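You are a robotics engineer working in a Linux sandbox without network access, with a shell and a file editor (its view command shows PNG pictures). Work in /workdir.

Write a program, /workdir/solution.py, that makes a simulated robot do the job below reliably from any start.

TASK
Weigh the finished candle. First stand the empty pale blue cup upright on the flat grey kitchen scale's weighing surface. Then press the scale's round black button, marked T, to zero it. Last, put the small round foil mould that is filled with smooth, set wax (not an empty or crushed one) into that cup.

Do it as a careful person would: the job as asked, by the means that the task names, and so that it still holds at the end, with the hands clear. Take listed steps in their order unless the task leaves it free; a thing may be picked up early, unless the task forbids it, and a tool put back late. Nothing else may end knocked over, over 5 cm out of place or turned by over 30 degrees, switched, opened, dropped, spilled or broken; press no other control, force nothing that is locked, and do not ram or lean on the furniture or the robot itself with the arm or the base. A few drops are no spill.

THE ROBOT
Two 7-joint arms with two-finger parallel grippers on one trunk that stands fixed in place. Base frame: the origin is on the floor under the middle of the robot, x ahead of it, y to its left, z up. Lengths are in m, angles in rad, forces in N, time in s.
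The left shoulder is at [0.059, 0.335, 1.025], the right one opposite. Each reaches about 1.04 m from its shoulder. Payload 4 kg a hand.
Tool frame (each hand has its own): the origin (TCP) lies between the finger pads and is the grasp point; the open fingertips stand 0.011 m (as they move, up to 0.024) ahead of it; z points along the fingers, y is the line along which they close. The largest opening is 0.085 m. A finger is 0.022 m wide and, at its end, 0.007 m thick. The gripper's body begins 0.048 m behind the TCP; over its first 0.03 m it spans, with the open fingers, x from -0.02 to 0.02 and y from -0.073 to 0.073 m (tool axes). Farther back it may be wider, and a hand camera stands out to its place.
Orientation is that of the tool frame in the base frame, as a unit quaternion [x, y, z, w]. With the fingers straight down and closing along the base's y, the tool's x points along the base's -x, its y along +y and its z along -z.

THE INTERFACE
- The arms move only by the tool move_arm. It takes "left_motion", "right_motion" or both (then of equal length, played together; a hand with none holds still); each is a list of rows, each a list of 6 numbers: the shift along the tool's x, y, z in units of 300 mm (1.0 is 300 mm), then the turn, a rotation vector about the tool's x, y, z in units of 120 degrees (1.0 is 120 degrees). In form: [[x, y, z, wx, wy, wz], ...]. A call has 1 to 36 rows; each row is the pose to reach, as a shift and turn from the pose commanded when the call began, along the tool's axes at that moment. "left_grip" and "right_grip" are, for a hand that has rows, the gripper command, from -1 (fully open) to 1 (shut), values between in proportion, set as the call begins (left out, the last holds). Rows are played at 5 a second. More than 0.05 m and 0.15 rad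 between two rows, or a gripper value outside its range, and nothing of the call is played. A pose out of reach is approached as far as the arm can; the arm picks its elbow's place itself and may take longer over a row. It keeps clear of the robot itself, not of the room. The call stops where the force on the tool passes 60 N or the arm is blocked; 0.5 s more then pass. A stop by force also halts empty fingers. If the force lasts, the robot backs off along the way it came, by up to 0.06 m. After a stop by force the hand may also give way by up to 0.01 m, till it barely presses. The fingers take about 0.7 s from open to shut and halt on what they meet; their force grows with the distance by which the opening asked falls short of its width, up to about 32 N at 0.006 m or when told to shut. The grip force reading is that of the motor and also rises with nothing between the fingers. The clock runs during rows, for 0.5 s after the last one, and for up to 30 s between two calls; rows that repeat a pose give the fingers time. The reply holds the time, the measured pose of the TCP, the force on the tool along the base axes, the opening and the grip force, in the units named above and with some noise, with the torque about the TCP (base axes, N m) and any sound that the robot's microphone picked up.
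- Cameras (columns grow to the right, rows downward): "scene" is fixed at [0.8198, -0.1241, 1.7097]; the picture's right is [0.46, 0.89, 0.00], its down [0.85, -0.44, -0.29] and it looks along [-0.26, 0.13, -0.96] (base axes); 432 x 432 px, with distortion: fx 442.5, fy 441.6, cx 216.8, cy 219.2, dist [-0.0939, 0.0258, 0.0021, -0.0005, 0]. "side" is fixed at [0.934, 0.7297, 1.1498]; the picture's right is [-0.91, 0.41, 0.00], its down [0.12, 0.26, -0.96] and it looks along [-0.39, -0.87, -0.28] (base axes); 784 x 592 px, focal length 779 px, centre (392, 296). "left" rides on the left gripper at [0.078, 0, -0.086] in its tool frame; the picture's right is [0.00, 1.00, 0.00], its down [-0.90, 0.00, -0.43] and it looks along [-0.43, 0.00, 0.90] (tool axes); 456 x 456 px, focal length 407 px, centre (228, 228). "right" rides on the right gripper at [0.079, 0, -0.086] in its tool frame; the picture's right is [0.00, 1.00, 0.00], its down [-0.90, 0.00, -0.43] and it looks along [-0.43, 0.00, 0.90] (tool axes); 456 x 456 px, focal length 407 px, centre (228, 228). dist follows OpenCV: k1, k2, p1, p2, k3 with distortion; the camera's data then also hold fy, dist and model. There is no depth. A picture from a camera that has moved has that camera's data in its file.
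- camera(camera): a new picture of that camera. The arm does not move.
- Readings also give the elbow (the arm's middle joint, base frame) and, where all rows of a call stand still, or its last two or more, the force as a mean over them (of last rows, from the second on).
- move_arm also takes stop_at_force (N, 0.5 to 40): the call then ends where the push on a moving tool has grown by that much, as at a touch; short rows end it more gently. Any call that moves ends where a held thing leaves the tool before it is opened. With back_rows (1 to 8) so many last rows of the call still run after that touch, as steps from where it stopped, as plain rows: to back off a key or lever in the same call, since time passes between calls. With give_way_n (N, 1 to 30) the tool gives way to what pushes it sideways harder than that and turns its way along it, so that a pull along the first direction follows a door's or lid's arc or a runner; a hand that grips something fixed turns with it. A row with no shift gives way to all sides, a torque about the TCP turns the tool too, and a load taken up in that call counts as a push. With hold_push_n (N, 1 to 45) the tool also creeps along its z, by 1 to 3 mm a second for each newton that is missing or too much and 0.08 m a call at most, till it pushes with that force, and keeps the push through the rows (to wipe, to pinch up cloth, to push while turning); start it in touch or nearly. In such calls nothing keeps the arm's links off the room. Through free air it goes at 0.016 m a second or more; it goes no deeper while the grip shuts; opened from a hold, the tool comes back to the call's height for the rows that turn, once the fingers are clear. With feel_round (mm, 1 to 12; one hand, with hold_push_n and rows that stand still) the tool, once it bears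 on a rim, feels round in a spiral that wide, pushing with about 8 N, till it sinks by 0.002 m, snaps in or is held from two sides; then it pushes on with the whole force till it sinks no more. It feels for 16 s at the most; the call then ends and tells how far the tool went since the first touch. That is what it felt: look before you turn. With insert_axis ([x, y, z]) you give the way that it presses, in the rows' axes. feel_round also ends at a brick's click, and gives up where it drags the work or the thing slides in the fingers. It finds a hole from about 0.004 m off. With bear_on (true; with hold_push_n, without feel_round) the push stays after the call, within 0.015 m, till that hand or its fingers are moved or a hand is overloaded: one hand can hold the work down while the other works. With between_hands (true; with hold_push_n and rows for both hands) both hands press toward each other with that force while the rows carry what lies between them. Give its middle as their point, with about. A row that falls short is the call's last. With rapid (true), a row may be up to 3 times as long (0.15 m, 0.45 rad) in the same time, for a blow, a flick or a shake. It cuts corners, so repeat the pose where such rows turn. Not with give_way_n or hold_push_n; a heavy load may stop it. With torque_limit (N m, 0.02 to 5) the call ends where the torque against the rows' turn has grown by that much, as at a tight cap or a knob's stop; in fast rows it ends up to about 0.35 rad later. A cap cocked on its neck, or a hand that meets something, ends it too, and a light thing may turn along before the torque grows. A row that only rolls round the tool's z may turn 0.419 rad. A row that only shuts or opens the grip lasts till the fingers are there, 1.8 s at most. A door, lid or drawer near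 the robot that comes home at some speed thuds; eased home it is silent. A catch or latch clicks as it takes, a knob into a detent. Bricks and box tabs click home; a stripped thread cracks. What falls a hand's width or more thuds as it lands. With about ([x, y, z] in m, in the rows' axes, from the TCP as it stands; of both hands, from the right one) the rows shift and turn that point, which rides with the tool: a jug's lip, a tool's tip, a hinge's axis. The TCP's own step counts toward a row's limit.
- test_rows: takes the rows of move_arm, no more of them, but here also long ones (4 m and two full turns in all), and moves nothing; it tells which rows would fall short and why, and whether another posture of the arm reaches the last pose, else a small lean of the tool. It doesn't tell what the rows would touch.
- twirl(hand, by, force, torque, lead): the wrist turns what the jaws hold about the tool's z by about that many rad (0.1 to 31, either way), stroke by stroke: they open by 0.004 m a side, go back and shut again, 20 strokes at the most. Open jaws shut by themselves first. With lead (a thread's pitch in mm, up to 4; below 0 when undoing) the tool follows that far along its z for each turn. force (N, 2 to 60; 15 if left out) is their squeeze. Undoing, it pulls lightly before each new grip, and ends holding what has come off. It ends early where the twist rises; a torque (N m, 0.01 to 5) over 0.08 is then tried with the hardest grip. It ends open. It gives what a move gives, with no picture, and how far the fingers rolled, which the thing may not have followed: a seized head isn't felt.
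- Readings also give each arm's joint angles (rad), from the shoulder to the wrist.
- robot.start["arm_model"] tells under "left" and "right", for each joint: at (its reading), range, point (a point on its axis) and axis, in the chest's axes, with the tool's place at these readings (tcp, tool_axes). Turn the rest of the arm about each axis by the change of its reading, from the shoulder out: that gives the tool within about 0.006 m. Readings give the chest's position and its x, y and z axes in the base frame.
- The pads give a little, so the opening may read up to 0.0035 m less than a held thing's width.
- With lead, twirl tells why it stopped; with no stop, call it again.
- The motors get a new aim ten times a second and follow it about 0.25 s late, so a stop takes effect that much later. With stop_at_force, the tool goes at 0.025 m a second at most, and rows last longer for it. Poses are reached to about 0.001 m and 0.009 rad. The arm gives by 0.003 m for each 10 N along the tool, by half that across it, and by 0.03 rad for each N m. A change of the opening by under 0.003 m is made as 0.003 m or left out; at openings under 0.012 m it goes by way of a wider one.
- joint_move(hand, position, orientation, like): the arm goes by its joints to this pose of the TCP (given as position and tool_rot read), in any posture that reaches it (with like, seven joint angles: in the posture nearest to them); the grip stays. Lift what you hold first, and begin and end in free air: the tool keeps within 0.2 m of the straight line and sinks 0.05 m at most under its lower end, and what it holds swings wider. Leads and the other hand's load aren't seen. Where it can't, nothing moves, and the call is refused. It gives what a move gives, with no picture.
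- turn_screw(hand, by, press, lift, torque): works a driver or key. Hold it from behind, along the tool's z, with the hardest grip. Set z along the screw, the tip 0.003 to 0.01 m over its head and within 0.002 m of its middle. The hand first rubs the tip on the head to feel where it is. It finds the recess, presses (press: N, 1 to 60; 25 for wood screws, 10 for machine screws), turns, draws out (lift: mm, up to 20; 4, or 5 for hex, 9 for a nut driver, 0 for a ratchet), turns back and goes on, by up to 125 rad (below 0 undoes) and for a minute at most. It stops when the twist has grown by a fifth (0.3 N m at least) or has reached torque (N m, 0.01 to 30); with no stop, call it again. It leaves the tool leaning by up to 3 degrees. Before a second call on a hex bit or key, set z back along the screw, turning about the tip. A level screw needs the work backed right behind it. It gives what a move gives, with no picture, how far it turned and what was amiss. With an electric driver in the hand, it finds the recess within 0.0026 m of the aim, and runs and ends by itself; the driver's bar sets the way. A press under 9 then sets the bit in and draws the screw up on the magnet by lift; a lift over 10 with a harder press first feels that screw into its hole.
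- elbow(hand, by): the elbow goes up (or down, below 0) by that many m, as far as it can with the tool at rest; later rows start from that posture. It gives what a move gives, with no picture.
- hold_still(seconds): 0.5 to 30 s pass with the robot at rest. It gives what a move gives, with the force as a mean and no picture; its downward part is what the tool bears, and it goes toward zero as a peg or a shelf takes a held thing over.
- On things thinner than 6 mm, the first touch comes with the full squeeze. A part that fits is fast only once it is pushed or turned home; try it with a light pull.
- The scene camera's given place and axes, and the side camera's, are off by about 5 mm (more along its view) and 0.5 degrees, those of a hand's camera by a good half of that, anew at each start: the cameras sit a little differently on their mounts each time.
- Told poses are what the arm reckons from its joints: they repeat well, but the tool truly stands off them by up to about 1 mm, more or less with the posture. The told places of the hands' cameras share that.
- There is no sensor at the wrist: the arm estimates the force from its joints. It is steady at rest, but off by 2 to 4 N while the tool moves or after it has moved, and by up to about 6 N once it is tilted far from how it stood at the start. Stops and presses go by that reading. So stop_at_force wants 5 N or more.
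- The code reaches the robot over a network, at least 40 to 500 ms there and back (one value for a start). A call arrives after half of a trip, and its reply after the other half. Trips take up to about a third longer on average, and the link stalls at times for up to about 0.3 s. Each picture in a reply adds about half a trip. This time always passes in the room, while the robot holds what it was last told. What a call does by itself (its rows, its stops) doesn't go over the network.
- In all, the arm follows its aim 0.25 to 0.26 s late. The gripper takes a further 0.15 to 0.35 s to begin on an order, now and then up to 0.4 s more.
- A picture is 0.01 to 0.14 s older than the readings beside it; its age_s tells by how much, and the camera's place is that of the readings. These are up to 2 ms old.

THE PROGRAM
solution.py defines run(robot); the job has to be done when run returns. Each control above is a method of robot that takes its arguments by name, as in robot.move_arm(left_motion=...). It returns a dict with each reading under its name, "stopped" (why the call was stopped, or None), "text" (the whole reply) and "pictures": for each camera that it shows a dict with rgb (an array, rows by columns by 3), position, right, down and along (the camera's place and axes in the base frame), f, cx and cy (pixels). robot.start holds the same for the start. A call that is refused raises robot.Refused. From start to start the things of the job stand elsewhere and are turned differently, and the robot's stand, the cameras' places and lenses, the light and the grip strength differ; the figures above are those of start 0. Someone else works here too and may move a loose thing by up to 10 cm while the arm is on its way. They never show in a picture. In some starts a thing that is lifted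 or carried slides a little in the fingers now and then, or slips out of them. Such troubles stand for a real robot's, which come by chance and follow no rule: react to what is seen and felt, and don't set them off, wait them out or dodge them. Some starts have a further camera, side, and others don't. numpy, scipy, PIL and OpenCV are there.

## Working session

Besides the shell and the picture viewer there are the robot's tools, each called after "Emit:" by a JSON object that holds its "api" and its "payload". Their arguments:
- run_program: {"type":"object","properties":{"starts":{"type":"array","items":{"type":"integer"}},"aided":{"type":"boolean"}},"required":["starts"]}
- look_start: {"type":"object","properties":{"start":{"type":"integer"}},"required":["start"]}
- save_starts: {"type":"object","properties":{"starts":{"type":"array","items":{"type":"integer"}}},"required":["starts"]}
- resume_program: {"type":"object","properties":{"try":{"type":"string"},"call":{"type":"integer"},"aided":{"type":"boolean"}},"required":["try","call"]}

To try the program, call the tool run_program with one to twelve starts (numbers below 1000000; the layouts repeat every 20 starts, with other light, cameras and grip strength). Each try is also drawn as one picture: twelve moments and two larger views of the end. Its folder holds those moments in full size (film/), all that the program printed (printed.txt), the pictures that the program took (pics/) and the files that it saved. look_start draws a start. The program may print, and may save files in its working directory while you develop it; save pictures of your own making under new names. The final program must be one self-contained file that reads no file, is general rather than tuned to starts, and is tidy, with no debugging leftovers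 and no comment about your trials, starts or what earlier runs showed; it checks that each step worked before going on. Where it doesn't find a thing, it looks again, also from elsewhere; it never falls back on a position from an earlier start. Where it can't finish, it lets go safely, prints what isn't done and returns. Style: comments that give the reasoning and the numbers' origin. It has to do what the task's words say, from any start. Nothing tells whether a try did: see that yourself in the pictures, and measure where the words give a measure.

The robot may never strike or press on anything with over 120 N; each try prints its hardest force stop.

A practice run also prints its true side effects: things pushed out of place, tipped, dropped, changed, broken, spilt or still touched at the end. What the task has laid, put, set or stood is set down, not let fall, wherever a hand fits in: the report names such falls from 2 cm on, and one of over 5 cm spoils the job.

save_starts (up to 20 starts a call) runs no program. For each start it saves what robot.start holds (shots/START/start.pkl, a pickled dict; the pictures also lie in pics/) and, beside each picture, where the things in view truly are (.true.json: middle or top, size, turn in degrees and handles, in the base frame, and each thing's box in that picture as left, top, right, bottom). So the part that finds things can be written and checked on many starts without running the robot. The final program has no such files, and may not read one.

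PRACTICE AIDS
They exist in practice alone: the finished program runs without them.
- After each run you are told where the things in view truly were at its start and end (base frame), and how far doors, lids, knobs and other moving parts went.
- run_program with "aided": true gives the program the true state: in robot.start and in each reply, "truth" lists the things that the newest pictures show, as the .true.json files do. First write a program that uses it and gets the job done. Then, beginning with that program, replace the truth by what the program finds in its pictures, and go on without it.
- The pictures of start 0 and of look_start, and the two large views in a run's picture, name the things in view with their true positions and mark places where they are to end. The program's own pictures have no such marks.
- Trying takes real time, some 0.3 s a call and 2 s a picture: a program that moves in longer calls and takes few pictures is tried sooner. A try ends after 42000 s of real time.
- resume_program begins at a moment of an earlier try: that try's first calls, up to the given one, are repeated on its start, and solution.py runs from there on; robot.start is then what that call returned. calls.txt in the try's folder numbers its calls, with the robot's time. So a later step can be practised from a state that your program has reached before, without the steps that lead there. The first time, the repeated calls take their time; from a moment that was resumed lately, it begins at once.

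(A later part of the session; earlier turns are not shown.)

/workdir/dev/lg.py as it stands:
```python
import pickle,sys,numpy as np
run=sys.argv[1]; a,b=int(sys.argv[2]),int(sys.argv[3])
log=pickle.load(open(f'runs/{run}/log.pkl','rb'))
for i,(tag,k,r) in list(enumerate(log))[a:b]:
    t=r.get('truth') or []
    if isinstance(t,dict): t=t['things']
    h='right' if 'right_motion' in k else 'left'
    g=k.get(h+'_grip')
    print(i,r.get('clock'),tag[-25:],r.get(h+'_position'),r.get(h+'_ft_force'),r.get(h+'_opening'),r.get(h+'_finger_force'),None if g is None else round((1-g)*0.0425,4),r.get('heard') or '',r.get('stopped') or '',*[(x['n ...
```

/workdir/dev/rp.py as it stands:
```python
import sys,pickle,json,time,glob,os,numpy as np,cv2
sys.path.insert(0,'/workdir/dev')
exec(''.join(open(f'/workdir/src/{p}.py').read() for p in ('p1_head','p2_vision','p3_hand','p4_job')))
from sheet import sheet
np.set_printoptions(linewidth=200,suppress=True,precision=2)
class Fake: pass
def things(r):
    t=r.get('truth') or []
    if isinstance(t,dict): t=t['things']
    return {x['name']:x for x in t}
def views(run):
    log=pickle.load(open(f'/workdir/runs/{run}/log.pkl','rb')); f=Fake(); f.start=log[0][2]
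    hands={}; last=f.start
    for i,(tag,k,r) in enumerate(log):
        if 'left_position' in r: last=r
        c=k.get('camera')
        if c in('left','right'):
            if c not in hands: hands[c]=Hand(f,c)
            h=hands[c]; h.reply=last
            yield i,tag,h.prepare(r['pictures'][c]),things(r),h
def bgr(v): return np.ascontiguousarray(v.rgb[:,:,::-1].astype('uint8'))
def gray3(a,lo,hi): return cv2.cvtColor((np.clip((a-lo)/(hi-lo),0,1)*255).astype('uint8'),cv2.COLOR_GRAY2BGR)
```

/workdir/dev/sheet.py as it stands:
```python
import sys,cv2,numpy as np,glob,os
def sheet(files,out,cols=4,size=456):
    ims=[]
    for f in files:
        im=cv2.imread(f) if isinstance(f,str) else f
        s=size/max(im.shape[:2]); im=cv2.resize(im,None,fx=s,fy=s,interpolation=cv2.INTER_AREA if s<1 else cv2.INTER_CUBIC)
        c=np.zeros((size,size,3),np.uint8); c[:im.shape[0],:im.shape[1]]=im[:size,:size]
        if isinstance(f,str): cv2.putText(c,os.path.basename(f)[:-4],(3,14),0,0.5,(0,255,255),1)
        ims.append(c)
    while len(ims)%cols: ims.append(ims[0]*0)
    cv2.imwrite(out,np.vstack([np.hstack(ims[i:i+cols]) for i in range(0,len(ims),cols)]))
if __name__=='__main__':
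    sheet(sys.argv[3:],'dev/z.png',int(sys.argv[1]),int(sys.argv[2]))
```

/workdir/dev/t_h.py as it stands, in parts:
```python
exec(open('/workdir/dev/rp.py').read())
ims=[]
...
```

Emit:
{"api": "run_program", "payload": {"starts": [0,4,5,6,7,8,9,10], "aided": true}}

```text
start 0: the program ran to its end; ended at 139 s after 82 calls; force stops 0; side effects: none; picture: runs/009_start0/film.png
truly, at the start (base frame, m): weighing cup middle [0.806, 0.054, 0.794], turned -39.0 degrees; kitchen scale pan top [0.768, -0.1, 0.782], turned -90.0 degrees; kitchen scale tare button middle [0.664, -0.155, 0.783], slid to -0.0 (shut 0.0, open 0.002); wax-filled foil mould middle [0.728, 0.193, 0.771], turned -158.0 degrees; foil mould middle [0.664, 0.345, 0.767], turned 58.0 degrees; foil mould middle [0.741, 0.355, 0.767], turned -81.0 degrees; foil mould middle [0.739, 0.397, 0.767], turned -119.0 degrees; foil mould middle [0.777, 0.414, 0.767], turned 138.0 degrees
truly, at the end (base frame, m): weighing cup middle [0.767, -0.1, 0.812], turned -49.0 degrees; kitchen scale pan top [0.768, -0.1, 0.782], turned -90.0 degrees; kitchen scale tare button middle [0.664, -0.155, 0.783], slid to -0.0 (shut 0.0, open 0.002); wax-filled foil mould middle [0.773, -0.104, 0.793], turned 158.0 degrees; steel spoon middle [0.579, 0.577, 0.769], turned -89.0 degrees
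truly, parts that move: kitchen scale tare button slides from 0 (shut) to 2 (open) mm: -0 at the start, -0 to 2 on the way, -0 at the end; upper organiser drawer slides from 0 (shut) to 85 (open) mm: 0 at the start, 0 to 0 on the way, 0 at the end; lower organiser drawer slides from 0 (shut) to 85 (open) mm: 0 at the start, 0 to 0 on the way, 0 at the end
 50 t84.8 put_mould/carry/go l n12 p[0.7384, 0.0394, 0.8265] F[-0.6, 1.3, -0.1] w0.036 0.1  stopped in row 10 (left hand): the held thing left the tool; the commanded pos
Looking again, as the move was stopped: stopped in row 10 (left hand): the held thing left the tool; the commanded pose is now the measured one.
Done.

start 4: the program ran to its end; ended at 400 s after 222 calls; force stops 0; side effects: none; picture: runs/009_start4/film.png
truly, at the start (base frame, m): weighing cup middle [0.627, 0.127, 0.794], turned 1.0 degrees; kitchen scale pan top [0.768, -0.1, 0.782], turned -90.0 degrees; kitchen scale tare button middle [0.664, -0.155, 0.783], slid to -0.0 (shut 0.0, open 0.002); wax-filled foil mould middle [0.717, 0.182, 0.771], turned 155.0 degrees; sponge middle [0.65, -0.33, 0.78]; kitchen scale middle [0.75, -0.1, 0.773], turned -90.0 degrees; plastic wax scraper middle [0.735, -0.411, 0.771], turned 80.0 degrees; foil mould middle [0.664, 0.345, 0.767], turned 58.0 degrees
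truly, at the end (base frame, m): weighing cup middle [0.768, -0.1, 0.812], turned -11.0 degrees; kitchen scale pan top [0.768, -0.1, 0.782], turned -90.0 degrees; kitchen scale tare button middle [0.664, -0.155, 0.783], slid to -0.0 (shut 0.0, open 0.002); wax-filled foil mould middle [0.676, 0.118, 0.783], turned 71.0 degrees
truly, parts that move: kitchen scale tare button slides from 0 (shut) to 2 (open) mm: -0 at the start, -0 to 2 on the way, -0 at the end; upper organiser drawer slides from 0 (shut) to 85 (open) mm: 0 at the start, 0 to 0 on the way, 0 at the end; lower organiser drawer slides from 0 (shut) to 85 (open) mm: 0 at the start, 0 to 0 on the way, 0 at the end
 48 t81.6 put_mould/carry/go l n8 p[0.6918, 0.1875, 0.826] F[-0.1, 2.0, -1.4] w0.0364 0.1  stopped in row 8 (left hand): the held thing left the tool; the commanded pose 
Looking again, as the move was stopped: stopped in row 8 (left hand): the held thing left the tool; the commanded pose is now the measured one.
 63 t105.8 put_mould/carry/go l n12 p[0.7093, 0.0843, 0.8266] F[0.0, 0.2, 1.0] w0.036 0.1  stopped in row 7 (left hand): the held thing left the tool; the commanded pose 
Looking again, as the move was stopped: stopped in row 7 (left hand): the held thing left the tool; the commanded pose is now the measured one.
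 78 t128.6 put_mould/carry/go l n10 p[0.7101, 0.0589, 0.8261] F[-0.3, 2.2, -1.0] w0.036 0.0  stopped in row 6 (left hand): the held thing left the tool; the commanded pos
Looking again, as the move was stopped: stopped in row 6 (left hand): the held thing left the tool; the commanded pose is now the measured one.
Looking again, as the wax-filled mould isn't to be seen.
Looking again, as the wax-filled mould has been moved.
Looking again, as the wax-filled mould has been moved.
Looking again, as the wax-filled mould has been moved.
Looking again, as the wax-filled mould has been moved.
Looking again, as the wax-filled mould has been moved.
Looking again, as the wax-filled mould is out of reach.
Looking again, as the wax-filled mould has been moved.
Looking again, as the wax-filled mould isn't to be seen.
Not done: putting the mould into the cup.

start 5: the program ran to its end; ended at 120 s after 70 calls; force stops 0; side effects: none; picture: runs/009_start5/film.png
truly, at the start (base frame, m): weighing cup middle [0.642, 0.162, 0.794], turned 14.0 degrees; kitchen scale pan top [0.718, -0.05, 0.782], turned -90.0 degrees; kitchen scale tare button middle [0.614, -0.105, 0.783], slid to -0.0 (shut 0.0, open 0.002); wax-filled foil mould middle [0.586, 0.302, 0.771], turned 178.0 degrees; foil mould middle [0.614, 0.395, 0.767], turned 58.0 degrees; foil mould middle [0.691, 0.405, 0.767], turned -81.0 degrees; foil mould middle [0.689, 0.447, 0.767], turned -119.0 degrees; foil mould middle [0.727, 0.464, 0.767], turned 138.0 degrees
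truly, at the end (base frame, m): weighing cup middle [0.718, -0.051, 0.812], turned 0.0 degrees; kitchen scale pan top [0.718, -0.05, 0.782], turned -90.0 degrees; kitchen scale tare button middle [0.614, -0.105, 0.783], slid to -0.0 (shut 0.0, open 0.002); wax-filled foil mould middle [0.722, -0.054, 0.793], turned 156.0 degrees; steel spoon middle [0.529, 0.627, 0.769], turned -89.0 degrees; cooling tray middle [0.62, -0.52, 0.772], turned -94.0 degrees; foil mould middle [0.614, 0.395, 0.767], turned 58.0 degrees; sponge middle [0.6, -0.28, 0.78]
truly, parts that move: kitchen scale tare button slides from 0 (shut) to 2 (open) mm: -0 at the start, -0 to 2 on the way, -0 at the end; upper organiser drawer slides from 0 (shut) to 85 (open) mm: 0 at the start, 0 to 0 on the way, 0 at the end; lower organiser drawer slides from 0 (shut) to 85 (open) mm: 0 at the start, 0 to 0 on the way, 0 at the end
Done.

start 6: the program ran to its end; ended at 157 s after 98 calls; force stops 0; side effects: none; picture: runs/009_start6/film.png
truly, at the start (base frame, m): weighing cup middle [0.63, 0.187, 0.794], turned 110.0 degrees; kitchen scale pan top [0.718, -0.05, 0.782], turned -90.0 degrees; kitchen scale tare button middle [0.614, -0.105, 0.783], slid to -0.0 (shut 0.0, open 0.002); wax-filled foil mould middle [0.783, 0.141, 0.771], turned -97.0 degrees; sponge middle [0.6, -0.28, 0.78]; kitchen scale middle [0.7, -0.05, 0.773], turned -90.0 degrees; plastic wax scraper middle [0.685, -0.361, 0.771], turned 80.0 degrees; wax pellet tub middle [0.81, -0.34, 0.802], turned -90.0 degrees
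truly, at the end (base frame, m): weighing cup middle [0.721, -0.052, 0.812], turned 95.0 degrees; kitchen scale pan top [0.718, -0.05, 0.782], turned -90.0 degrees; kitchen scale tare button middle [0.614, -0.105, 0.783], slid to -0.0 (shut 0.0, open 0.002); wax-filled foil mould middle [0.727, -0.056, 0.793], turned -110.0 degrees; steel spoon middle [0.529, 0.627, 0.769], turned -89.0 degrees; foil mould middle [0.614, 0.395, 0.767], turned 58.0 degrees; cooling tray middle [0.62, -0.52, 0.772], turned -94.0 degrees; sponge middle [0.6, -0.28, 0.78]
truly, parts that move: kitchen scale tare button slides from 0 (shut) to 2 (open) mm: -0 at the start, -0 to 2 on the way, -0 at the end; upper organiser drawer slides from 0 (shut) to 85 (open) mm: 0 at the start, 0 to 0 on the way, 0 at the end; lower organiser drawer slides from 0 (shut) to 85 (open) mm: 0 at the start, 0 to 0 on the way, 0 at the end
 47 t78.0 put_mould/carry/go l n8 p[0.7591, 0.1468, 0.8265] F[0.7, -0.9, 2.9] w0.0364 0.1  stopped in row 7 (left hand): the held thing left the tool; the commanded pose 
Looking again, as the move was stopped: stopped in row 7 (left hand): the held thing left the tool; the commanded pose is now the measured one.
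 62 t100.1 put_mould/carry/go l n6 p[0.7386, 0.0868, 0.8272] F[0.5, 0.1, 1.9] w0.0356 0.1  stopped in row 5 (left hand): the held thing left the tool; the commanded pose 
Looking again, as the move was stopped: stopped in row 5 (left hand): the held thing left the tool; the commanded pose is now the measured one.
Done.

start 7: the program ran to its end; ended at 115 s after 65 calls; force stops 0; side effects: none; picture: runs/009_start7/film.png
truly, at the start (base frame, m): weighing cup middle [0.627, 0.244, 0.794], turned 3.0 degrees; kitchen scale pan top [0.768, -0.05, 0.782], turned -90.0 degrees; kitchen scale tare button middle [0.664, -0.105, 0.783], slid to -0.0 (shut 0.0, open 0.002); wax-filled foil mould middle [0.777, 0.24, 0.771], turned -157.0 degrees
truly, at the end (base frame, m): weighing cup middle [0.768, -0.05, 0.812], turned -15.0 degrees; kitchen scale pan top [0.768, -0.05, 0.782], turned -90.0 degrees; kitchen scale tare button middle [0.664, -0.105, 0.783], slid to -0.0 (shut 0.0, open 0.002); wax-filled foil mould middle [0.775, -0.055, 0.793], turned 178.0 degrees
truly, parts that move: kitchen scale tare button slides from 0 (shut) to 2 (open) mm: -0 at the start, -0 to 2 on the way, -0 at the end; upper organiser drawer slides from 0 (shut) to 85 (open) mm: 0 at the start, 0 to 0 on the way, 0 at the end; lower organiser drawer slides from 0 (shut) to 85 (open) mm: 0 at the start, 0 to 0 on the way, 0 at the end
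Done.

start 8: the program ran to its end; ended at 111 s after 65 calls; force stops 0; side effects: none; picture: runs/009_start8/film.png
truly, at the start (base frame, m): weighing cup middle [0.803, 0.312, 0.794], turned 130.0 degrees; kitchen scale pan top [0.768, 0.0, 0.782], turned -90.0 degrees; kitchen scale tare button middle [0.664, -0.055, 0.783], slid to -0.0 (shut 0.0, open 0.002); wax-filled foil mould middle [0.589, 0.165, 0.771], turned 69.0 degrees; sponge middle [0.65, -0.23, 0.78]
truly, at the end (base frame, m): weighing cup middle [0.766, 0.001, 0.812], turned 109.0 degrees; kitchen scale pan top [0.768, 0.0, 0.782], turned -90.0 degrees; kitchen scale tare button middle [0.664, -0.055, 0.783], slid to -0.0 (shut 0.0, open 0.002); wax-filled foil mould middle [0.771, -0.001, 0.793], turned 56.0 degrees
truly, parts that move: kitchen scale tare button slides from 0 (shut) to 2 (open) mm: -0 at the start, -0 to 2 on the way, -0 at the end; upper organiser drawer slides from 0 (shut) to 85 (open) mm: 0 at the start, 0 to 0 on the way, 0 at the end; lower organiser drawer slides from 0 (shut) to 85 (open) mm: 0 at the start, 0 to 0 on the way, 0 at the end
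Done.

start 9: the program ran to its end; ended at 139 s after 75 calls; force stops 0; side effects: none; picture: runs/009_start9/film.png
truly, at the start (base frame, m): weighing cup middle [0.584, 0.249, 0.794], turned 178.0 degrees; kitchen scale pan top [0.718, -0.1, 0.782], turned -90.0 degrees; kitchen scale tare button middle [0.614, -0.155, 0.783], slid to -0.0 (shut 0.0, open 0.002); wax-filled foil mould middle [0.702, 0.156, 0.771], turned -150.0 degrees; foil mould middle [0.614, 0.345, 0.767], turned 58.0 degrees; foil mould middle [0.691, 0.355, 0.767], turned -81.0 degrees; foil mould middle [0.689, 0.397, 0.767], turned -119.0 degrees; kitchen scale middle [0.7, -0.1, 0.773], turned -90.0 degrees; foil mould middle [0.727, 0.414, 0.767], turned 138.0 degrees; sponge middle [0.6, -0.33, 0.78]; foil mould middle [0.672, 0.505, 0.767], turned -69.0 degrees; foil mould middle [0.748, 0.45, 0.767], turned 19.0 degrees; foil mould middle [0.716, 0.491, 0.767], turned 56.0 degrees; tabbed wick middle [0.8, 0.38, 0.765], turned 155.0 degrees; foil mould middle [0.649, 0.551, 0.767], turned 129.0 degrees
truly, at the end (base frame, m): weighing cup middle [0.717, -0.103, 0.812], turned 155.0 degrees; kitchen scale pan top [0.718, -0.1, 0.782], turned -90.0 degrees; kitchen scale tare button middle [0.614, -0.155, 0.783], slid to -0.0 (shut 0.0, open 0.002); wax-filled foil mould middle [0.724, -0.107, 0.793], turned -171.0 degrees; steel spoon middle [0.529, 0.577, 0.769], turned -89.0 degrees; sponge middle [0.6, -0.33, 0.78]; hot plate knob middle [0.511, 0.705, 0.792], turned to 0.0 degrees (shut 0.0, open 240.0); foil mould middle [0.614, 0.345, 0.767], turned 58.0 degrees; cooling tray middle [0.62, -0.57, 0.772], turned -94.0 degrees
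truly, parts that move: kitchen scale tare button slides from 0 (shut) to 2 (open) mm: -0 at the start, -0 to 2 on the way, -0 at the end; hot plate knob turns from 0 (shut) to 240 (open) degrees: 0 at the start, 0 to 0 on the way, 0 at the end; upper organiser drawer slides from 0 (shut) to 85 (open) mm: 0 at the start, 0 to 0 on the way, 0 at the end; lower organiser drawer slides from 0 (shut) to 85 (open) mm: 0 at the start, 0 to 0 on the way, 0 at the end
Looking again, as the wax-filled mould has been moved.
Done.

start 10: the program ran to its end; ended at 158 s after 76 calls; force stops 0; side effects: none; picture: runs/009_start10/film.png
truly, at the start (base frame, m): weighing cup middle [0.749, 0.111, 0.794], turned 178.0 degrees; kitchen scale pan top [0.718, -0.1, 0.782], turned -90.0 degrees; kitchen scale tare button middle [0.614, -0.155, 0.783], slid to -0.0 (shut 0.0, open 0.002); wax-filled foil mould middle [0.53, 0.093, 0.771], turned 168.0 degrees; sponge middle [0.6, -0.33, 0.78]; foil mould middle [0.614, 0.345, 0.767], turned 58.0 degrees; kitchen scale middle [0.7, -0.1, 0.773], turned -90.0 degrees; foil mould middle [0.691, 0.355, 0.767], turned -81.0 degrees; foil mould middle [0.689, 0.397, 0.767], turned -119.0 degrees; plastic wax scraper middle [0.685, -0.411, 0.771], turned 80.0 degrees; foil mould middle [0.727, 0.414, 0.767], turned 138.0 degrees; flower snow globe middle [0.918, 0.228, 0.914], turned -90.0 degrees; wax pellet tub middle [0.81, -0.39, 0.802], turned -90.0 degrees; tabbed wick middle [0.8, 0.38, 0.765], turned 155.0 degrees; tabbed wick middle [0.814, 0.378, 0.767], turned -8.0 degrees
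truly, at the end (base frame, m): weighing cup middle [0.718, -0.101, 0.812], turned 162.0 degrees; kitchen scale pan top [0.718, -0.1, 0.782], turned -90.0 degrees; kitchen scale tare button middle [0.614, -0.155, 0.783], slid to -0.0 (shut 0.0, open 0.002); wax-filled foil mould middle [0.726, -0.105, 0.793], turned 157.0 degrees; steel spoon middle [0.529, 0.577, 0.769], turned -89.0 degrees; hot plate knob middle [0.511, 0.705, 0.792], turned to 0.0 degrees (shut 0.0, open 240.0); sponge middle [0.6, -0.33, 0.78]; foil mould middle [0.614, 0.345, 0.767], turned 58.0 degrees; cooling tray middle [0.62, -0.57, 0.772], turned -94.0 degrees
truly, parts that move: kitchen scale tare button slides from 0 (shut) to 2 (open) mm: -0 at the start, -0 to 2 on the way, -0 at the end; hot plate knob turns from 0 (shut) to 240 (open) degrees: 0 at the start, 0 to 0 on the way, 0 at the end; upper organiser drawer slides from 0 (shut) to 85 (open) mm: 0 at the start, 0 to 0 on the way, 0 at the end; lower organiser drawer slides from 0 (shut) to 85 (open) mm: 0 at the start, 0 to 0 on the way, 0 at the end
Looking again, as the cup has been moved.
Done.
```

```bash
cd /workdir; python dev/lg.py 009_start4 46 52 | cut -c1-260;  python dev/lg.py 009_start4 60 66| cut -c1-260; python dev/lg.py 009_start4 75 84| cut -c1-260; echo; python dev/lg.py 009_start0 47 53 | cut -c1-260; echo; python dev/lg.py 009_start6 45 50| cut -c1-260; python dev/lg.py 009_start6 59 65| cut -c1-260; python dev/lg.py 009_start6 74 90| cut -c1-260
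```

```text
46 None put_mould/pick/look None None None None None   ('wei', [0.768, -0.1, 0.812], 0) -0.0 ('wax', [0.717, 0.182, 0.771], 0)
47 79.7 put_mould/pick/grip [0.7073, 0.1837, 0.7923] [-0.2, -0.3, 0.7] 0.0388 17.0 0.036   ('wei', [0.768, -0.1, 0.812], 0) -0.0 ('wax', [0.717, 0.182, 0.771], 0)
48 81.6 put_mould/carry/go [0.6918, 0.1875, 0.826] [-0.1, 2.0, -1.4] 0.0364 0.1 None  stopped in row 8 (left hand): the held thing left the tool; the commanded pose is now the measured one ('wei', [0.768, -0.1, 0.812], 0) -0.0 ('wax', [0.7, 0.186, 0.771], 0)
49 82.8 let_go/grip [0.6919, 0.1876, 0.826] [-0.1, 2.1, -1.0] 0.0364 0.0 0.036   ('wei', [0.768, -0.1, 0.812], 0) -0.0 ('wax', [0.7, 0.186, 0.771], 0)
50 85.0 let_go [0.6612, 0.1942, 0.8934] [-0.4, 1.6, 0.1] 0.0364 0.1 None   ('wei', [0.768, -0.1, 0.812], 0) -0.0 ('wax', [0.7, 0.186, 0.771], 0)
51 88.5 _scale/look_from_above/go [0.7017, -0.0829, 1.0389] [1.8, 1.3, -1.8] 0.0852 0.0 0.085   ('wei', [0.768, -0.1, 0.812], 0) -0.0 ('wax', [0.7, 0.186, 0.771], 0)
60 None put_mould/pick/look None None None None None   ('wei', [0.768, -0.1, 0.812], 0) -0.0 ('wax', [0.7, 0.186, 0.771], 0)
61 101.7 put_mould/pick/grip [0.691, 0.187, 0.7926] [0.9, 0.9, -0.5] 0.0388 17.2 0.036   ('wei', [0.768, -0.1, 0.812], 0) -0.0 ('wax', [0.7, 0.186, 0.771], 0)
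62 103.9 put_mould/carry/go [0.6755, 0.1909, 0.8265] [-0.5, -0.6, -1.6] 0.0388 16.9 None   ('wei', [0.768, -0.1, 0.812], 0) -0.0 ('wax', [0.685, 0.19, 0.805], 0)
63 105.8 put_mould/carry/go [0.7093, 0.0843, 0.8266] [0.0, 0.2, 1.0] 0.036 0.1 None  stopped in row 7 (left hand): the held thing left the tool; the commanded pose is now the measured one ('wei', [0.768, -0.1, 0.812], 0) -0.0 ('wax', [0.703, 0.139, 0.771], 0)
64 107.0 let_go/grip [0.709, 0.0842, 0.8269] [0.9, 0.2, 0.4] 0.036 0.1 0.036   ('wei', [0.768, -0.1, 0.812], 0) -0.0 ('wax', [0.703, 0.139, 0.771], 0)
65 109.2 let_go [0.681, 0.0976, 0.8936] [-1.4, 1.0, 0.9] 0.0364 0.0 None   ('wei', [0.768, -0.1, 0.812], 0) -0.0 ('wax', [0.703, 0.139, 0.771], 0)
75 None put_mould/pick/look None None None None None   ('wei', [0.768, -0.1, 0.812], 0) -0.0 ('wax', [0.703, 0.139, 0.771], 0)
76 124.7 put_mould/pick/grip [0.6939, 0.1415, 0.7925] [0.7, 1.7, 1.8] 0.0388 17.3 0.036   ('wei', [0.768, -0.1, 0.812], 0) -0.0 ('wax', [0.704, 0.139, 0.771], 0)
77 127.0 put_mould/carry/go [0.6785, 0.1463, 0.8261] [-1.8, 0.0, -1.6] 0.0388 17.0 None   ('wei', [0.768, -0.1, 0.812], 0) -0.0 ('wax', [0.688, 0.144, 0.805], 0)
78 128.6 put_mould/carry/go [0.7101, 0.0589, 0.8261] [-0.3, 2.2, -1.0] 0.036 0.0 None  stopped in row 6 (left hand): the held thing left the tool; the commanded pose is now the measured one ('wei', [0.768, -0.1, 0.812], 0) -0.0 ('wax', [0.676, 0.118, 0.783], 8
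79 129.8 let_go/grip [0.71, 0.0588, 0.826] [-0.3, 2.6, -1.2] 0.036 0.1 0.036   ('wei', [0.768, -0.1, 0.812], 0) -0.0 ('wax', [0.676, 0.118, 0.783], 86)
80 132.1 let_go [0.6826, 0.0735, 0.8943] [-0.1, 1.1, -0.3] 0.036 0.1 None   ('wei', [0.768, -0.1, 0.812], 0) -0.0 ('wax', [0.676, 0.118, 0.783], 86)
81 134.9 _scale/look_from_above/go [0.7027, -0.0841, 1.0382] [0.4, 0.7, -0.6] 0.0852 0.0 0.085   ('wei', [0.768, -0.1, 0.812], 0) -0.0 ('wax', [0.676, 0.118, 0.783], 86)
82 None cale/look_from_above/look None None None None None   ('wei', [0.768, -0.1, 0.812], 0) -0.0 ('wax', [0.676, 0.118, 0.783], 86)
83 137.5 k/find/look_from_above/go [0.68, 0.0716, 0.9856] [0.1, 0.7, 0.1] 0.0852 0.0 0.085   ('wei', [0.768, -0.1, 0.812], 0) -0.0 ('wax', [0.676, 0.118, 0.783], 86)

47 None put_mould/pick/look None None None None None   ('wei', [0.767, -0.1, 0.812], 0) -0.0 ('wax', [0.728, 0.193, 0.771], 0)
48 80.0 put_mould/pick/grip [0.72, 0.1957, 0.7928] [-1.4, -0.4, 0.8] 0.0389 17.4 0.036   ('wei', [0.767, -0.1, 0.812], 0) -0.0 ('wax', [0.728, 0.193, 0.771], 0)
49 82.3 put_mould/carry/go [0.704, 0.1984, 0.8265] [-0.5, 0.9, -0.6] 0.0389 17.1 None   ('wei', [0.767, -0.1, 0.812], 0) -0.0 ('wax', [0.712, 0.195, 0.805], 0)
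50 84.8 put_mould/carry/go [0.7384, 0.0394, 0.8265] [-0.6, 1.3, -0.1] 0.036 0.1 None  stopped in row 10 (left hand): the held thing left the tool; the commanded pose is now the measured one ('wei', [0.767, -0.1, 0.812], 0) -0.0 ('wax', [0.742, 0.063, 0.771], 0
51 86.0 let_go/grip [0.7384, 0.0394, 0.8265] [-0.5, 0.9, -0.1] 0.036 0.1 0.036   ('wei', [0.767, -0.1, 0.812], 0) -0.0 ('wax', [0.742, 0.063, 0.771], 0)
52 88.4 let_go [0.7113, 0.0557, 0.8951] [0.3, -0.2, -1.5] 0.036 0.0 None   ('wei', [0.767, -0.1, 0.812], 0) -0.0 ('wax', [0.742, 0.063, 0.771], 0)

45 None put_mould/pick/look None None None None None   ('wei', [0.721, -0.052, 0.812], 0) -0.0 ('wax', [0.783, 0.141, 0.771], 0)
46 76.2 put_mould/pick/grip [0.7753, 0.1428, 0.7933] [0.4, -0.6, 3.4] 0.0384 17.5 0.036   ('wei', [0.721, -0.052, 0.812], 0) -0.0 ('wax', [0.783, 0.141, 0.771], 0)
47 78.0 put_mould/carry/go [0.7591, 0.1468, 0.8265] [0.7, -0.9, 2.9] 0.0364 0.1 None  stopped in row 7 (left hand): the held thing left the tool; the commanded pose is now the measured one ('wei', [0.721, -0.052, 0.812], 0) -0.0 ('wax', [0.768, 0.145, 0.771], 
48 79.2 let_go/grip [0.7591, 0.1468, 0.8266] [0.7, -0.8, 2.9] 0.0364 0.0 0.036   ('wei', [0.721, -0.052, 0.812], 0) -0.0 ('wax', [0.768, 0.145, 0.771], 0)
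49 81.4 let_go [0.7279, 0.1551, 0.8947] [0.5, -0.6, 0.9] 0.0364 0.1 None   ('wei', [0.721, -0.052, 0.812], 0) -0.0 ('wax', [0.768, 0.145, 0.771], 0)
59 None put_mould/pick/look None None None None None   ('wei', [0.721, -0.052, 0.812], 0) -0.0 ('wax', [0.768, 0.145, 0.771], 0)
60 96.5 put_mould/pick/grip [0.7603, 0.1463, 0.7931] [1.0, -1.0, 2.7] 0.0384 16.9 0.036   ('wei', [0.721, -0.052, 0.812], 0) -0.0 ('wax', [0.768, 0.144, 0.771], 0)
61 98.7 put_mould/carry/go [0.7452, 0.1505, 0.8271] [1.5, 0.5, 1.2] 0.0384 17.0 None   ('wei', [0.721, -0.052, 0.812], 0) -0.0 ('wax', [0.753, 0.149, 0.805], 0)
62 100.1 put_mould/carry/go [0.7386, 0.0868, 0.8272] [0.5, 0.1, 1.9] 0.0356 0.1 None  stopped in row 5 (left hand): the held thing left the tool; the commanded pose is now the measured one ('wei', [0.721, -0.052, 0.812], 0) -0.0 ('wax', [0.745, 0.095, 0.771], 
63 101.3 let_go/grip [0.7386, 0.0868, 0.8272] [0.6, 0.3, 1.8] 0.0356 0.1 0.036   ('wei', [0.721, -0.052, 0.812], 0) -0.0 ('wax', [0.745, 0.095, 0.771], 0)
64 103.7 let_go [0.711, 0.1024, 0.8953] [0.5, -0.5, 1.2] 0.0356 0.1 None   ('wei', [0.721, -0.052, 0.812], 0) -0.0 ('wax', [0.745, 0.095, 0.771], 0)
74 None put_mould/pick/look None None None None None   ('wei', [0.721, -0.052, 0.812], 0) -0.0 ('wax', [0.745, 0.095, 0.771], 0)
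75 118.2 put_mould/pick/grip [0.7373, 0.0968, 0.793] [1.2, 0.0, 2.2] 0.0388 17.4 0.036   ('wei', [0.721, -0.052, 0.812], 0) -0.0 ('wax', [0.745, 0.094, 0.771], 0)
76 120.4 put_mould/carry/go [0.7224, 0.1024, 0.8268] [0.2, -0.9, 0.8] 0.0388 17.4 None   ('wei', [0.721, -0.052, 0.812], 0) -0.0 ('wax', [0.73, 0.1, 0.805], 0)
77 122.0 put_mould/carry/go [0.7219, 0.0878, 0.8272] [0.4, -0.2, 1.6] 0.0388 16.9 None   ('wei', [0.721, -0.052, 0.812], 0) -0.0 ('wax', [0.729, 0.084, 0.805], 0)
78 124.0 put_mould/carry/go [0.723, 0.0873, 0.8888] [-0.2, 0.9, 2.6] 0.0388 17.0 None   ('wei', [0.721, -0.052, 0.812], 0) -0.0 ('wax', [0.73, 0.083, 0.867], 0)
79 126.6 put_mould/carry/go [0.7012, -0.04, 0.8881] [-0.1, -0.2, 2.0] 0.0388 17.7 None   ('wei', [0.721, -0.052, 0.812], 0) -0.0 ('wax', [0.709, -0.044, 0.866], 0)
80 None put_mould/look None None None None None   ('wei', [0.721, -0.052, 0.812], 0) -0.0 ('wax', [0.709, -0.044, 0.866], 0)
81 128.0 put_mould/carry/go [0.7004, -0.0397, 0.8884] [0.6, 0.0, 1.8] 0.0388 16.5 None   ('wei', [0.721, -0.052, 0.812], 0) -0.0 ('wax', [0.708, -0.044, 0.866], 0)
82 None put_mould/look None None None None None   ('wei', [0.721, -0.052, 0.812], 0) -0.0 ('wax', [0.708, -0.044, 0.866], 0)
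83 130.7 put_mould/carry/go [0.7177, -0.0491, 0.8438] [0.9, -0.7, 2.8] 0.0388 16.9 None   ('wei', [0.721, -0.052, 0.812], 0) -0.0 ('wax', [0.725, -0.053, 0.822], 0)
84 131.9 put_mould/carry/go [0.7175, -0.0499, 0.8435] [-0.3, -0.1, 1.1] 0.0388 16.5 None   ('wei', [0.721, -0.052, 0.812], 0) -0.0 ('wax', [0.725, -0.054, 0.821], 0)
85 133.7 put_mould [0.7225, -0.0519, 0.8368] [0.5, -0.1, 2.1] 0.0388 17.0 None   ('wei', [0.722, -0.052, 0.812], 0) -0.0 ('wax', [0.73, -0.056, 0.814], 0)
86 134.9 put_mould/grip [0.7225, -0.0519, 0.8367] [0.7, -0.1, 2.5] 0.0404 0.1 0.041   ('wei', [0.722, -0.052, 0.812], 0) -0.0 ('wax', [0.73, -0.056, 0.815], 0)
87 137.0 put_mould/grip [0.7225, -0.0519, 0.8367] [0.6, -0.1, 2.2] 0.0388 8.7 0.036   ('wei', [0.722, -0.052, 0.812], 0) -0.0 ('wax', [0.73, -0.056, 0.814], 0)
88 137.8 put_mould/nudge [0.7202, -0.0514, 0.8381] [1.4, -1.4, 0.9] 0.0388 9.2 None   ('wei', [0.72, -0.051, 0.814], 0) -0.0 ('wax', [0.728, -0.055, 0.816], 0)
89 139.4 put_mould/grip [0.7205, -0.0512, 0.8385] [1.8, -0.6, 0.4] 0.0413 0.1 0.042   ('wei', [0.72, -0.051, 0.814], 0) -0.0 ('wax', [0.728, -0.055, 0.817], 0)
```

```bash
cd /workdir; cat > dev/pv.py <<'EOF'
exec(open('/workdir/dev/rp.py').read())
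run=sys.argv[1]; a,b=int(sys.argv[2]),int(sys.argv[3]); ims=[]
for i,tag,v,th,h in views(run):
    if a<=i<b:
        im=bgr(v); cv2.putText(im,f'{i} {tag[-38:]}',(3,14),0,0.5,(0,255,255),1); ims.append(im)
sheet(ims[:16],'/workdir/dev/z.png',4,400)
EOF
python dev/pv.py 009_start4 68 150
```

```text
(no output)
```

View /workdir/dev/z.png

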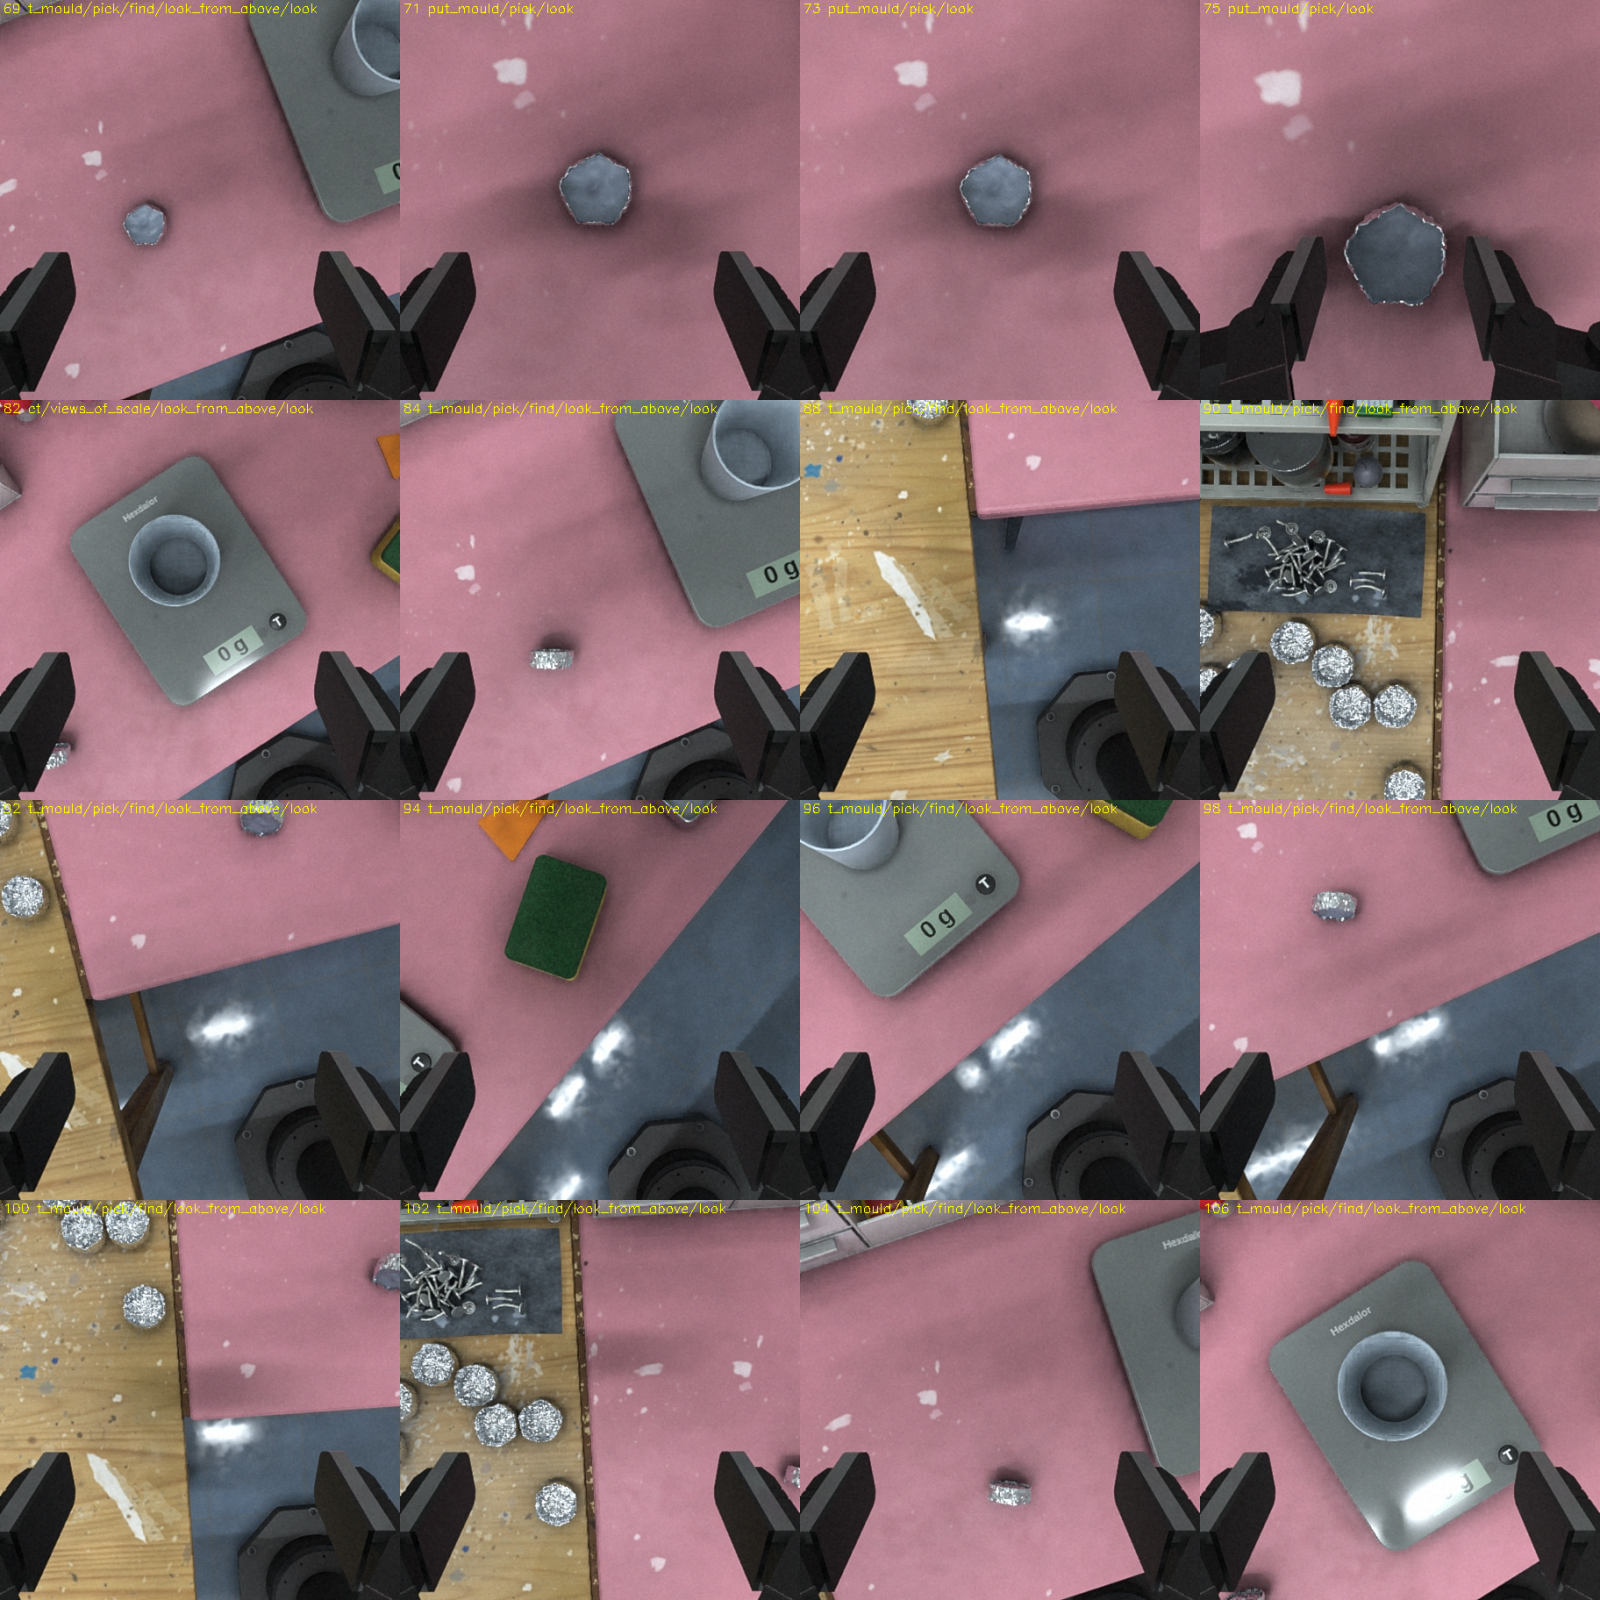

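```bash
cd /workdir; cat > dev/slide.py <<'EOF'
exec(open('/workdir/dev/rp.py').read())
for run in sys.argv[1:]:
    run=os.path.basename(run.rstrip('/'))
    log=pickle.load(open(f'/workdir/runs/{run}/log.pkl','rb')); out=run
    for i,(tag,k,r) in enumerate(log):
        if 'left_position' not in r or i==0: continue
        h='right' if 'right_motion' in k else 'left'
        if tag.endswith('pick/grip') or 'carry' in tag:
            n='weighing cup' if 'stand_cup' in tag else 'wax-filled foil mould'; t=things(r).get(n)
            if not t: continue
            rel=(np.array(t['centre'])-r[h+'_position'])@Rotation.from_quat(r[h+'_tool_rot']).as_matrix()*1000
            if tag.endswith('pick/grip'): r0=rel; out+=f"\n   {n[:3]} {i} f{r[h+'_finger_force']} {rel.round(0)}:"
            elif np.linalg.norm(rel-r0)>1.8 or t['tilt']>2: out+=f" [{i} d{(rel-r0).round(0)} t{t['tilt']} f{r[h+'_finger_force']}]"; r0=rel
            else: out+=' .'
    print(out)
EOF
python dev/slide.py runs/008* runs/009*; grep -n "see_mould \[" -B3 runs/009_start4/trace.txt | tail -40 | cut -c1-200
```

```text
008_start1
   wei 19 f7.4 [-13.  -0.  17.]: . .
   wax 64 f18.4 [-1. -1. 23.]: . . . . . . .
008_start2
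   wei 18 f7.3 [-14.   0.  17.]: . .
   wax 51 f17.7 [-1.  1. 24.]: . . . . . . .
008_start3
   wei 25 f6.8 [-14.   1.  19.]: . .
   wax 57 f17.8 [-1.  1. 24.]: . . . . . . .
009_start0
   wei 16 f7.8 [-14.   1.  18.]: . .
   wax 48 f17.4 [-2.  1. 23.]: . [50 d[-30. -23.  23.] t0 f0.1]
   wax 63 f17.4 [-3.  1. 23.]: . . . . . .
009_start10
   wei 24 f5.4 [-14.  -1.  17.]: . .
   wax 56 f3.7 [ 0. -0. 22.]: . . . . . . .
009_start4
   wei 15 f11.1 [-12.  -1.  18.]: . .
   wax 47 f17.0 [-0. -0. 23.]: [48 d[-16.   0.  30.] t0 f0.1]
   wax 61 f17.2 [-1. -1. 23.]: . [63 d[-49. -46.  15.] t0 f0.1]
   wax 76 f17.3 [ 0. -0. 24.]: . [78 d[-71. -36.  -9.] t86 f0.0]
009_start5
   wei 15 f10.0 [-14.   0.  17.]: . .
   wax 45 f17.4 [-2.  0. 23.]: . . . . . .
009_start6
   wei 15 f12.9 [-14.  -0.  19.]: . .
   wax 46 f17.5 [-3. -0. 24.]: [47 d[-13.  -0.  30.] t0 f0.1]
   wax 60 f16.9 [-2.  0. 23.]: . [62 d[-21. -10.  28.] t0 f0.1]
   wax 75 f17.4 [-2.  0. 23.]: . . . . . . .
009_start7
   wei 15 f7.5 [-14.  -0.  17.]: . .
   wax 46 f18.5 [-1.  1. 23.]: . . . . . .
009_start8
   wei 15 f6.7 [-12.  -1.  16.]: . .
   wax 46 f17.9 [-0.  0. 21.]: . . . . . .
009_start9
   wei 17 f10.6 [-14.  -1.  18.]: . .
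   wax 56 f17.4 [-1.  0. 24.]: . . . . . .
128:       see_mould [0.7029 0.1387 0.7761]
129- 74 t122.7 put_mould/pick/go l n12 p[0.6937, 0.1418, 0.7923] F[-0.4, 1.8, -0.9] w0.052 0.0 ask 0.0520  
130- 75 put_mould/pick/look camera {'camera': 'left'} ('weighing', [0.768, -0.1, 0.812], 0) ('wax-fill', [0.703, 0.139, 0.771], 0)
131-       roughness 0.028
132:       see_mould [0.7027 0.1385 0.7761]
--
196-114 t189.9 put_mould/pick/find/look_from_above/go l n14 p[0.502, 0.2201, 0.9861] F[0.2, 1.6, 1.1] w0.0852 0.1 ask 0.0850  
197-115 put_mould/pick/find/look_from_above/look camera {'camera': 'left'} ('weighing', [0.768, -0.1, 0.812], 0) ('wax-fill', [0.676, 0.118, 0.783], 86)
198-       roughness 0.0192
199:       see_mould [0.4876 0.2896 0.7761]
--
224-130 t220.5 put_mould/pick/find/look_from_above/go l n6 p[0.5024, 0.2197, 0.9851] F[-0.1, 1.5, -0.9] w0.0852 0.0 ask 0.0850  
225-131 put_mould/pick/find/look_from_above/look camera {'camera': 'left'} ('weighing', [0.768, -0.1, 0.812], 0) ('wax-fill', [0.676, 0.118, 0.783], 86)
226-       roughness 0.0167
227:       see_mould [0.4878 0.2892 0.7761]
--
249-144 t248.8 put_mould/pick/find/look_from_above/go l n15 p[0.5022, 0.2219, 0.9851] F[1.8, 1.7, -0.7] w0.0852 0.2 ask 0.0850  
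250-145 put_mould/pick/find/look_from_above/look camera {'camera': 'left'} ('weighing', [0.768, -0.1, 0.812], 0) ('wax-fill', [0.676, 0.118, 0.783], 86)
251-       roughness 0.0196
252:       see_mould [0.5365 0.2893 0.7761]
--
272-157 put_mould/pick/find/look_from_above/look camera {'camera': 'left'} ('weighing', [0.768, -0.1, 0.812], 0) ('wax-fill', [0.676, 0.118, 0.783], 86)
273-       roughness 0.0797
274-       roughness 0.0186
275:       see_mould [0.5376 0.2906 0.7761]
--
294-168 t294.1 put_mould/pick/find/look_from_above/go l n21 p[0.8101, 0.354, 0.9863] F[-0.3, 0.7, -1.4] w0.0852 0.2 ask 0.0850  
295-169 put_mould/pick/find/look_from_above/look camera {'camera': 'left'} ('weighing', [0.768, -0.1, 0.812], 0) ('wax-fill', [0.676, 0.118, 0.783], 86)
296-       roughness 0.0321
297:       see_mould [0.9073 0.5069 0.7761]
--
319-182 t325.5 put_mould/pick/find/look_from_above/go l n13 p[0.8648, 0.0872, 0.9603] F[-1.3, 2.2, 0.2] w0.0852 0.0 ask 0.0850  
320-183 put_mould/pick/find/look_from_above/look camera {'camera': 'left'} ('weighing', [0.768, -0.1, 0.812], 0) ('wax-fill', [0.676, 0.118, 0.783], 86)
321-       roughness 0.046
322:       see_mould [1.0345 0.0728 0.7761]
--
335-190 put_mould/pick/find/look_from_above/look camera {'camera': 'left'} ('weighing', [0.768, -0.1, 0.812], 0) ('wax-fill', [0.676, 0.118, 0.783], 86)
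336-       roughness 0.0766
337-       roughness 0.0175
338:       see_mould [0.4884 0.2893 0.7761]
```

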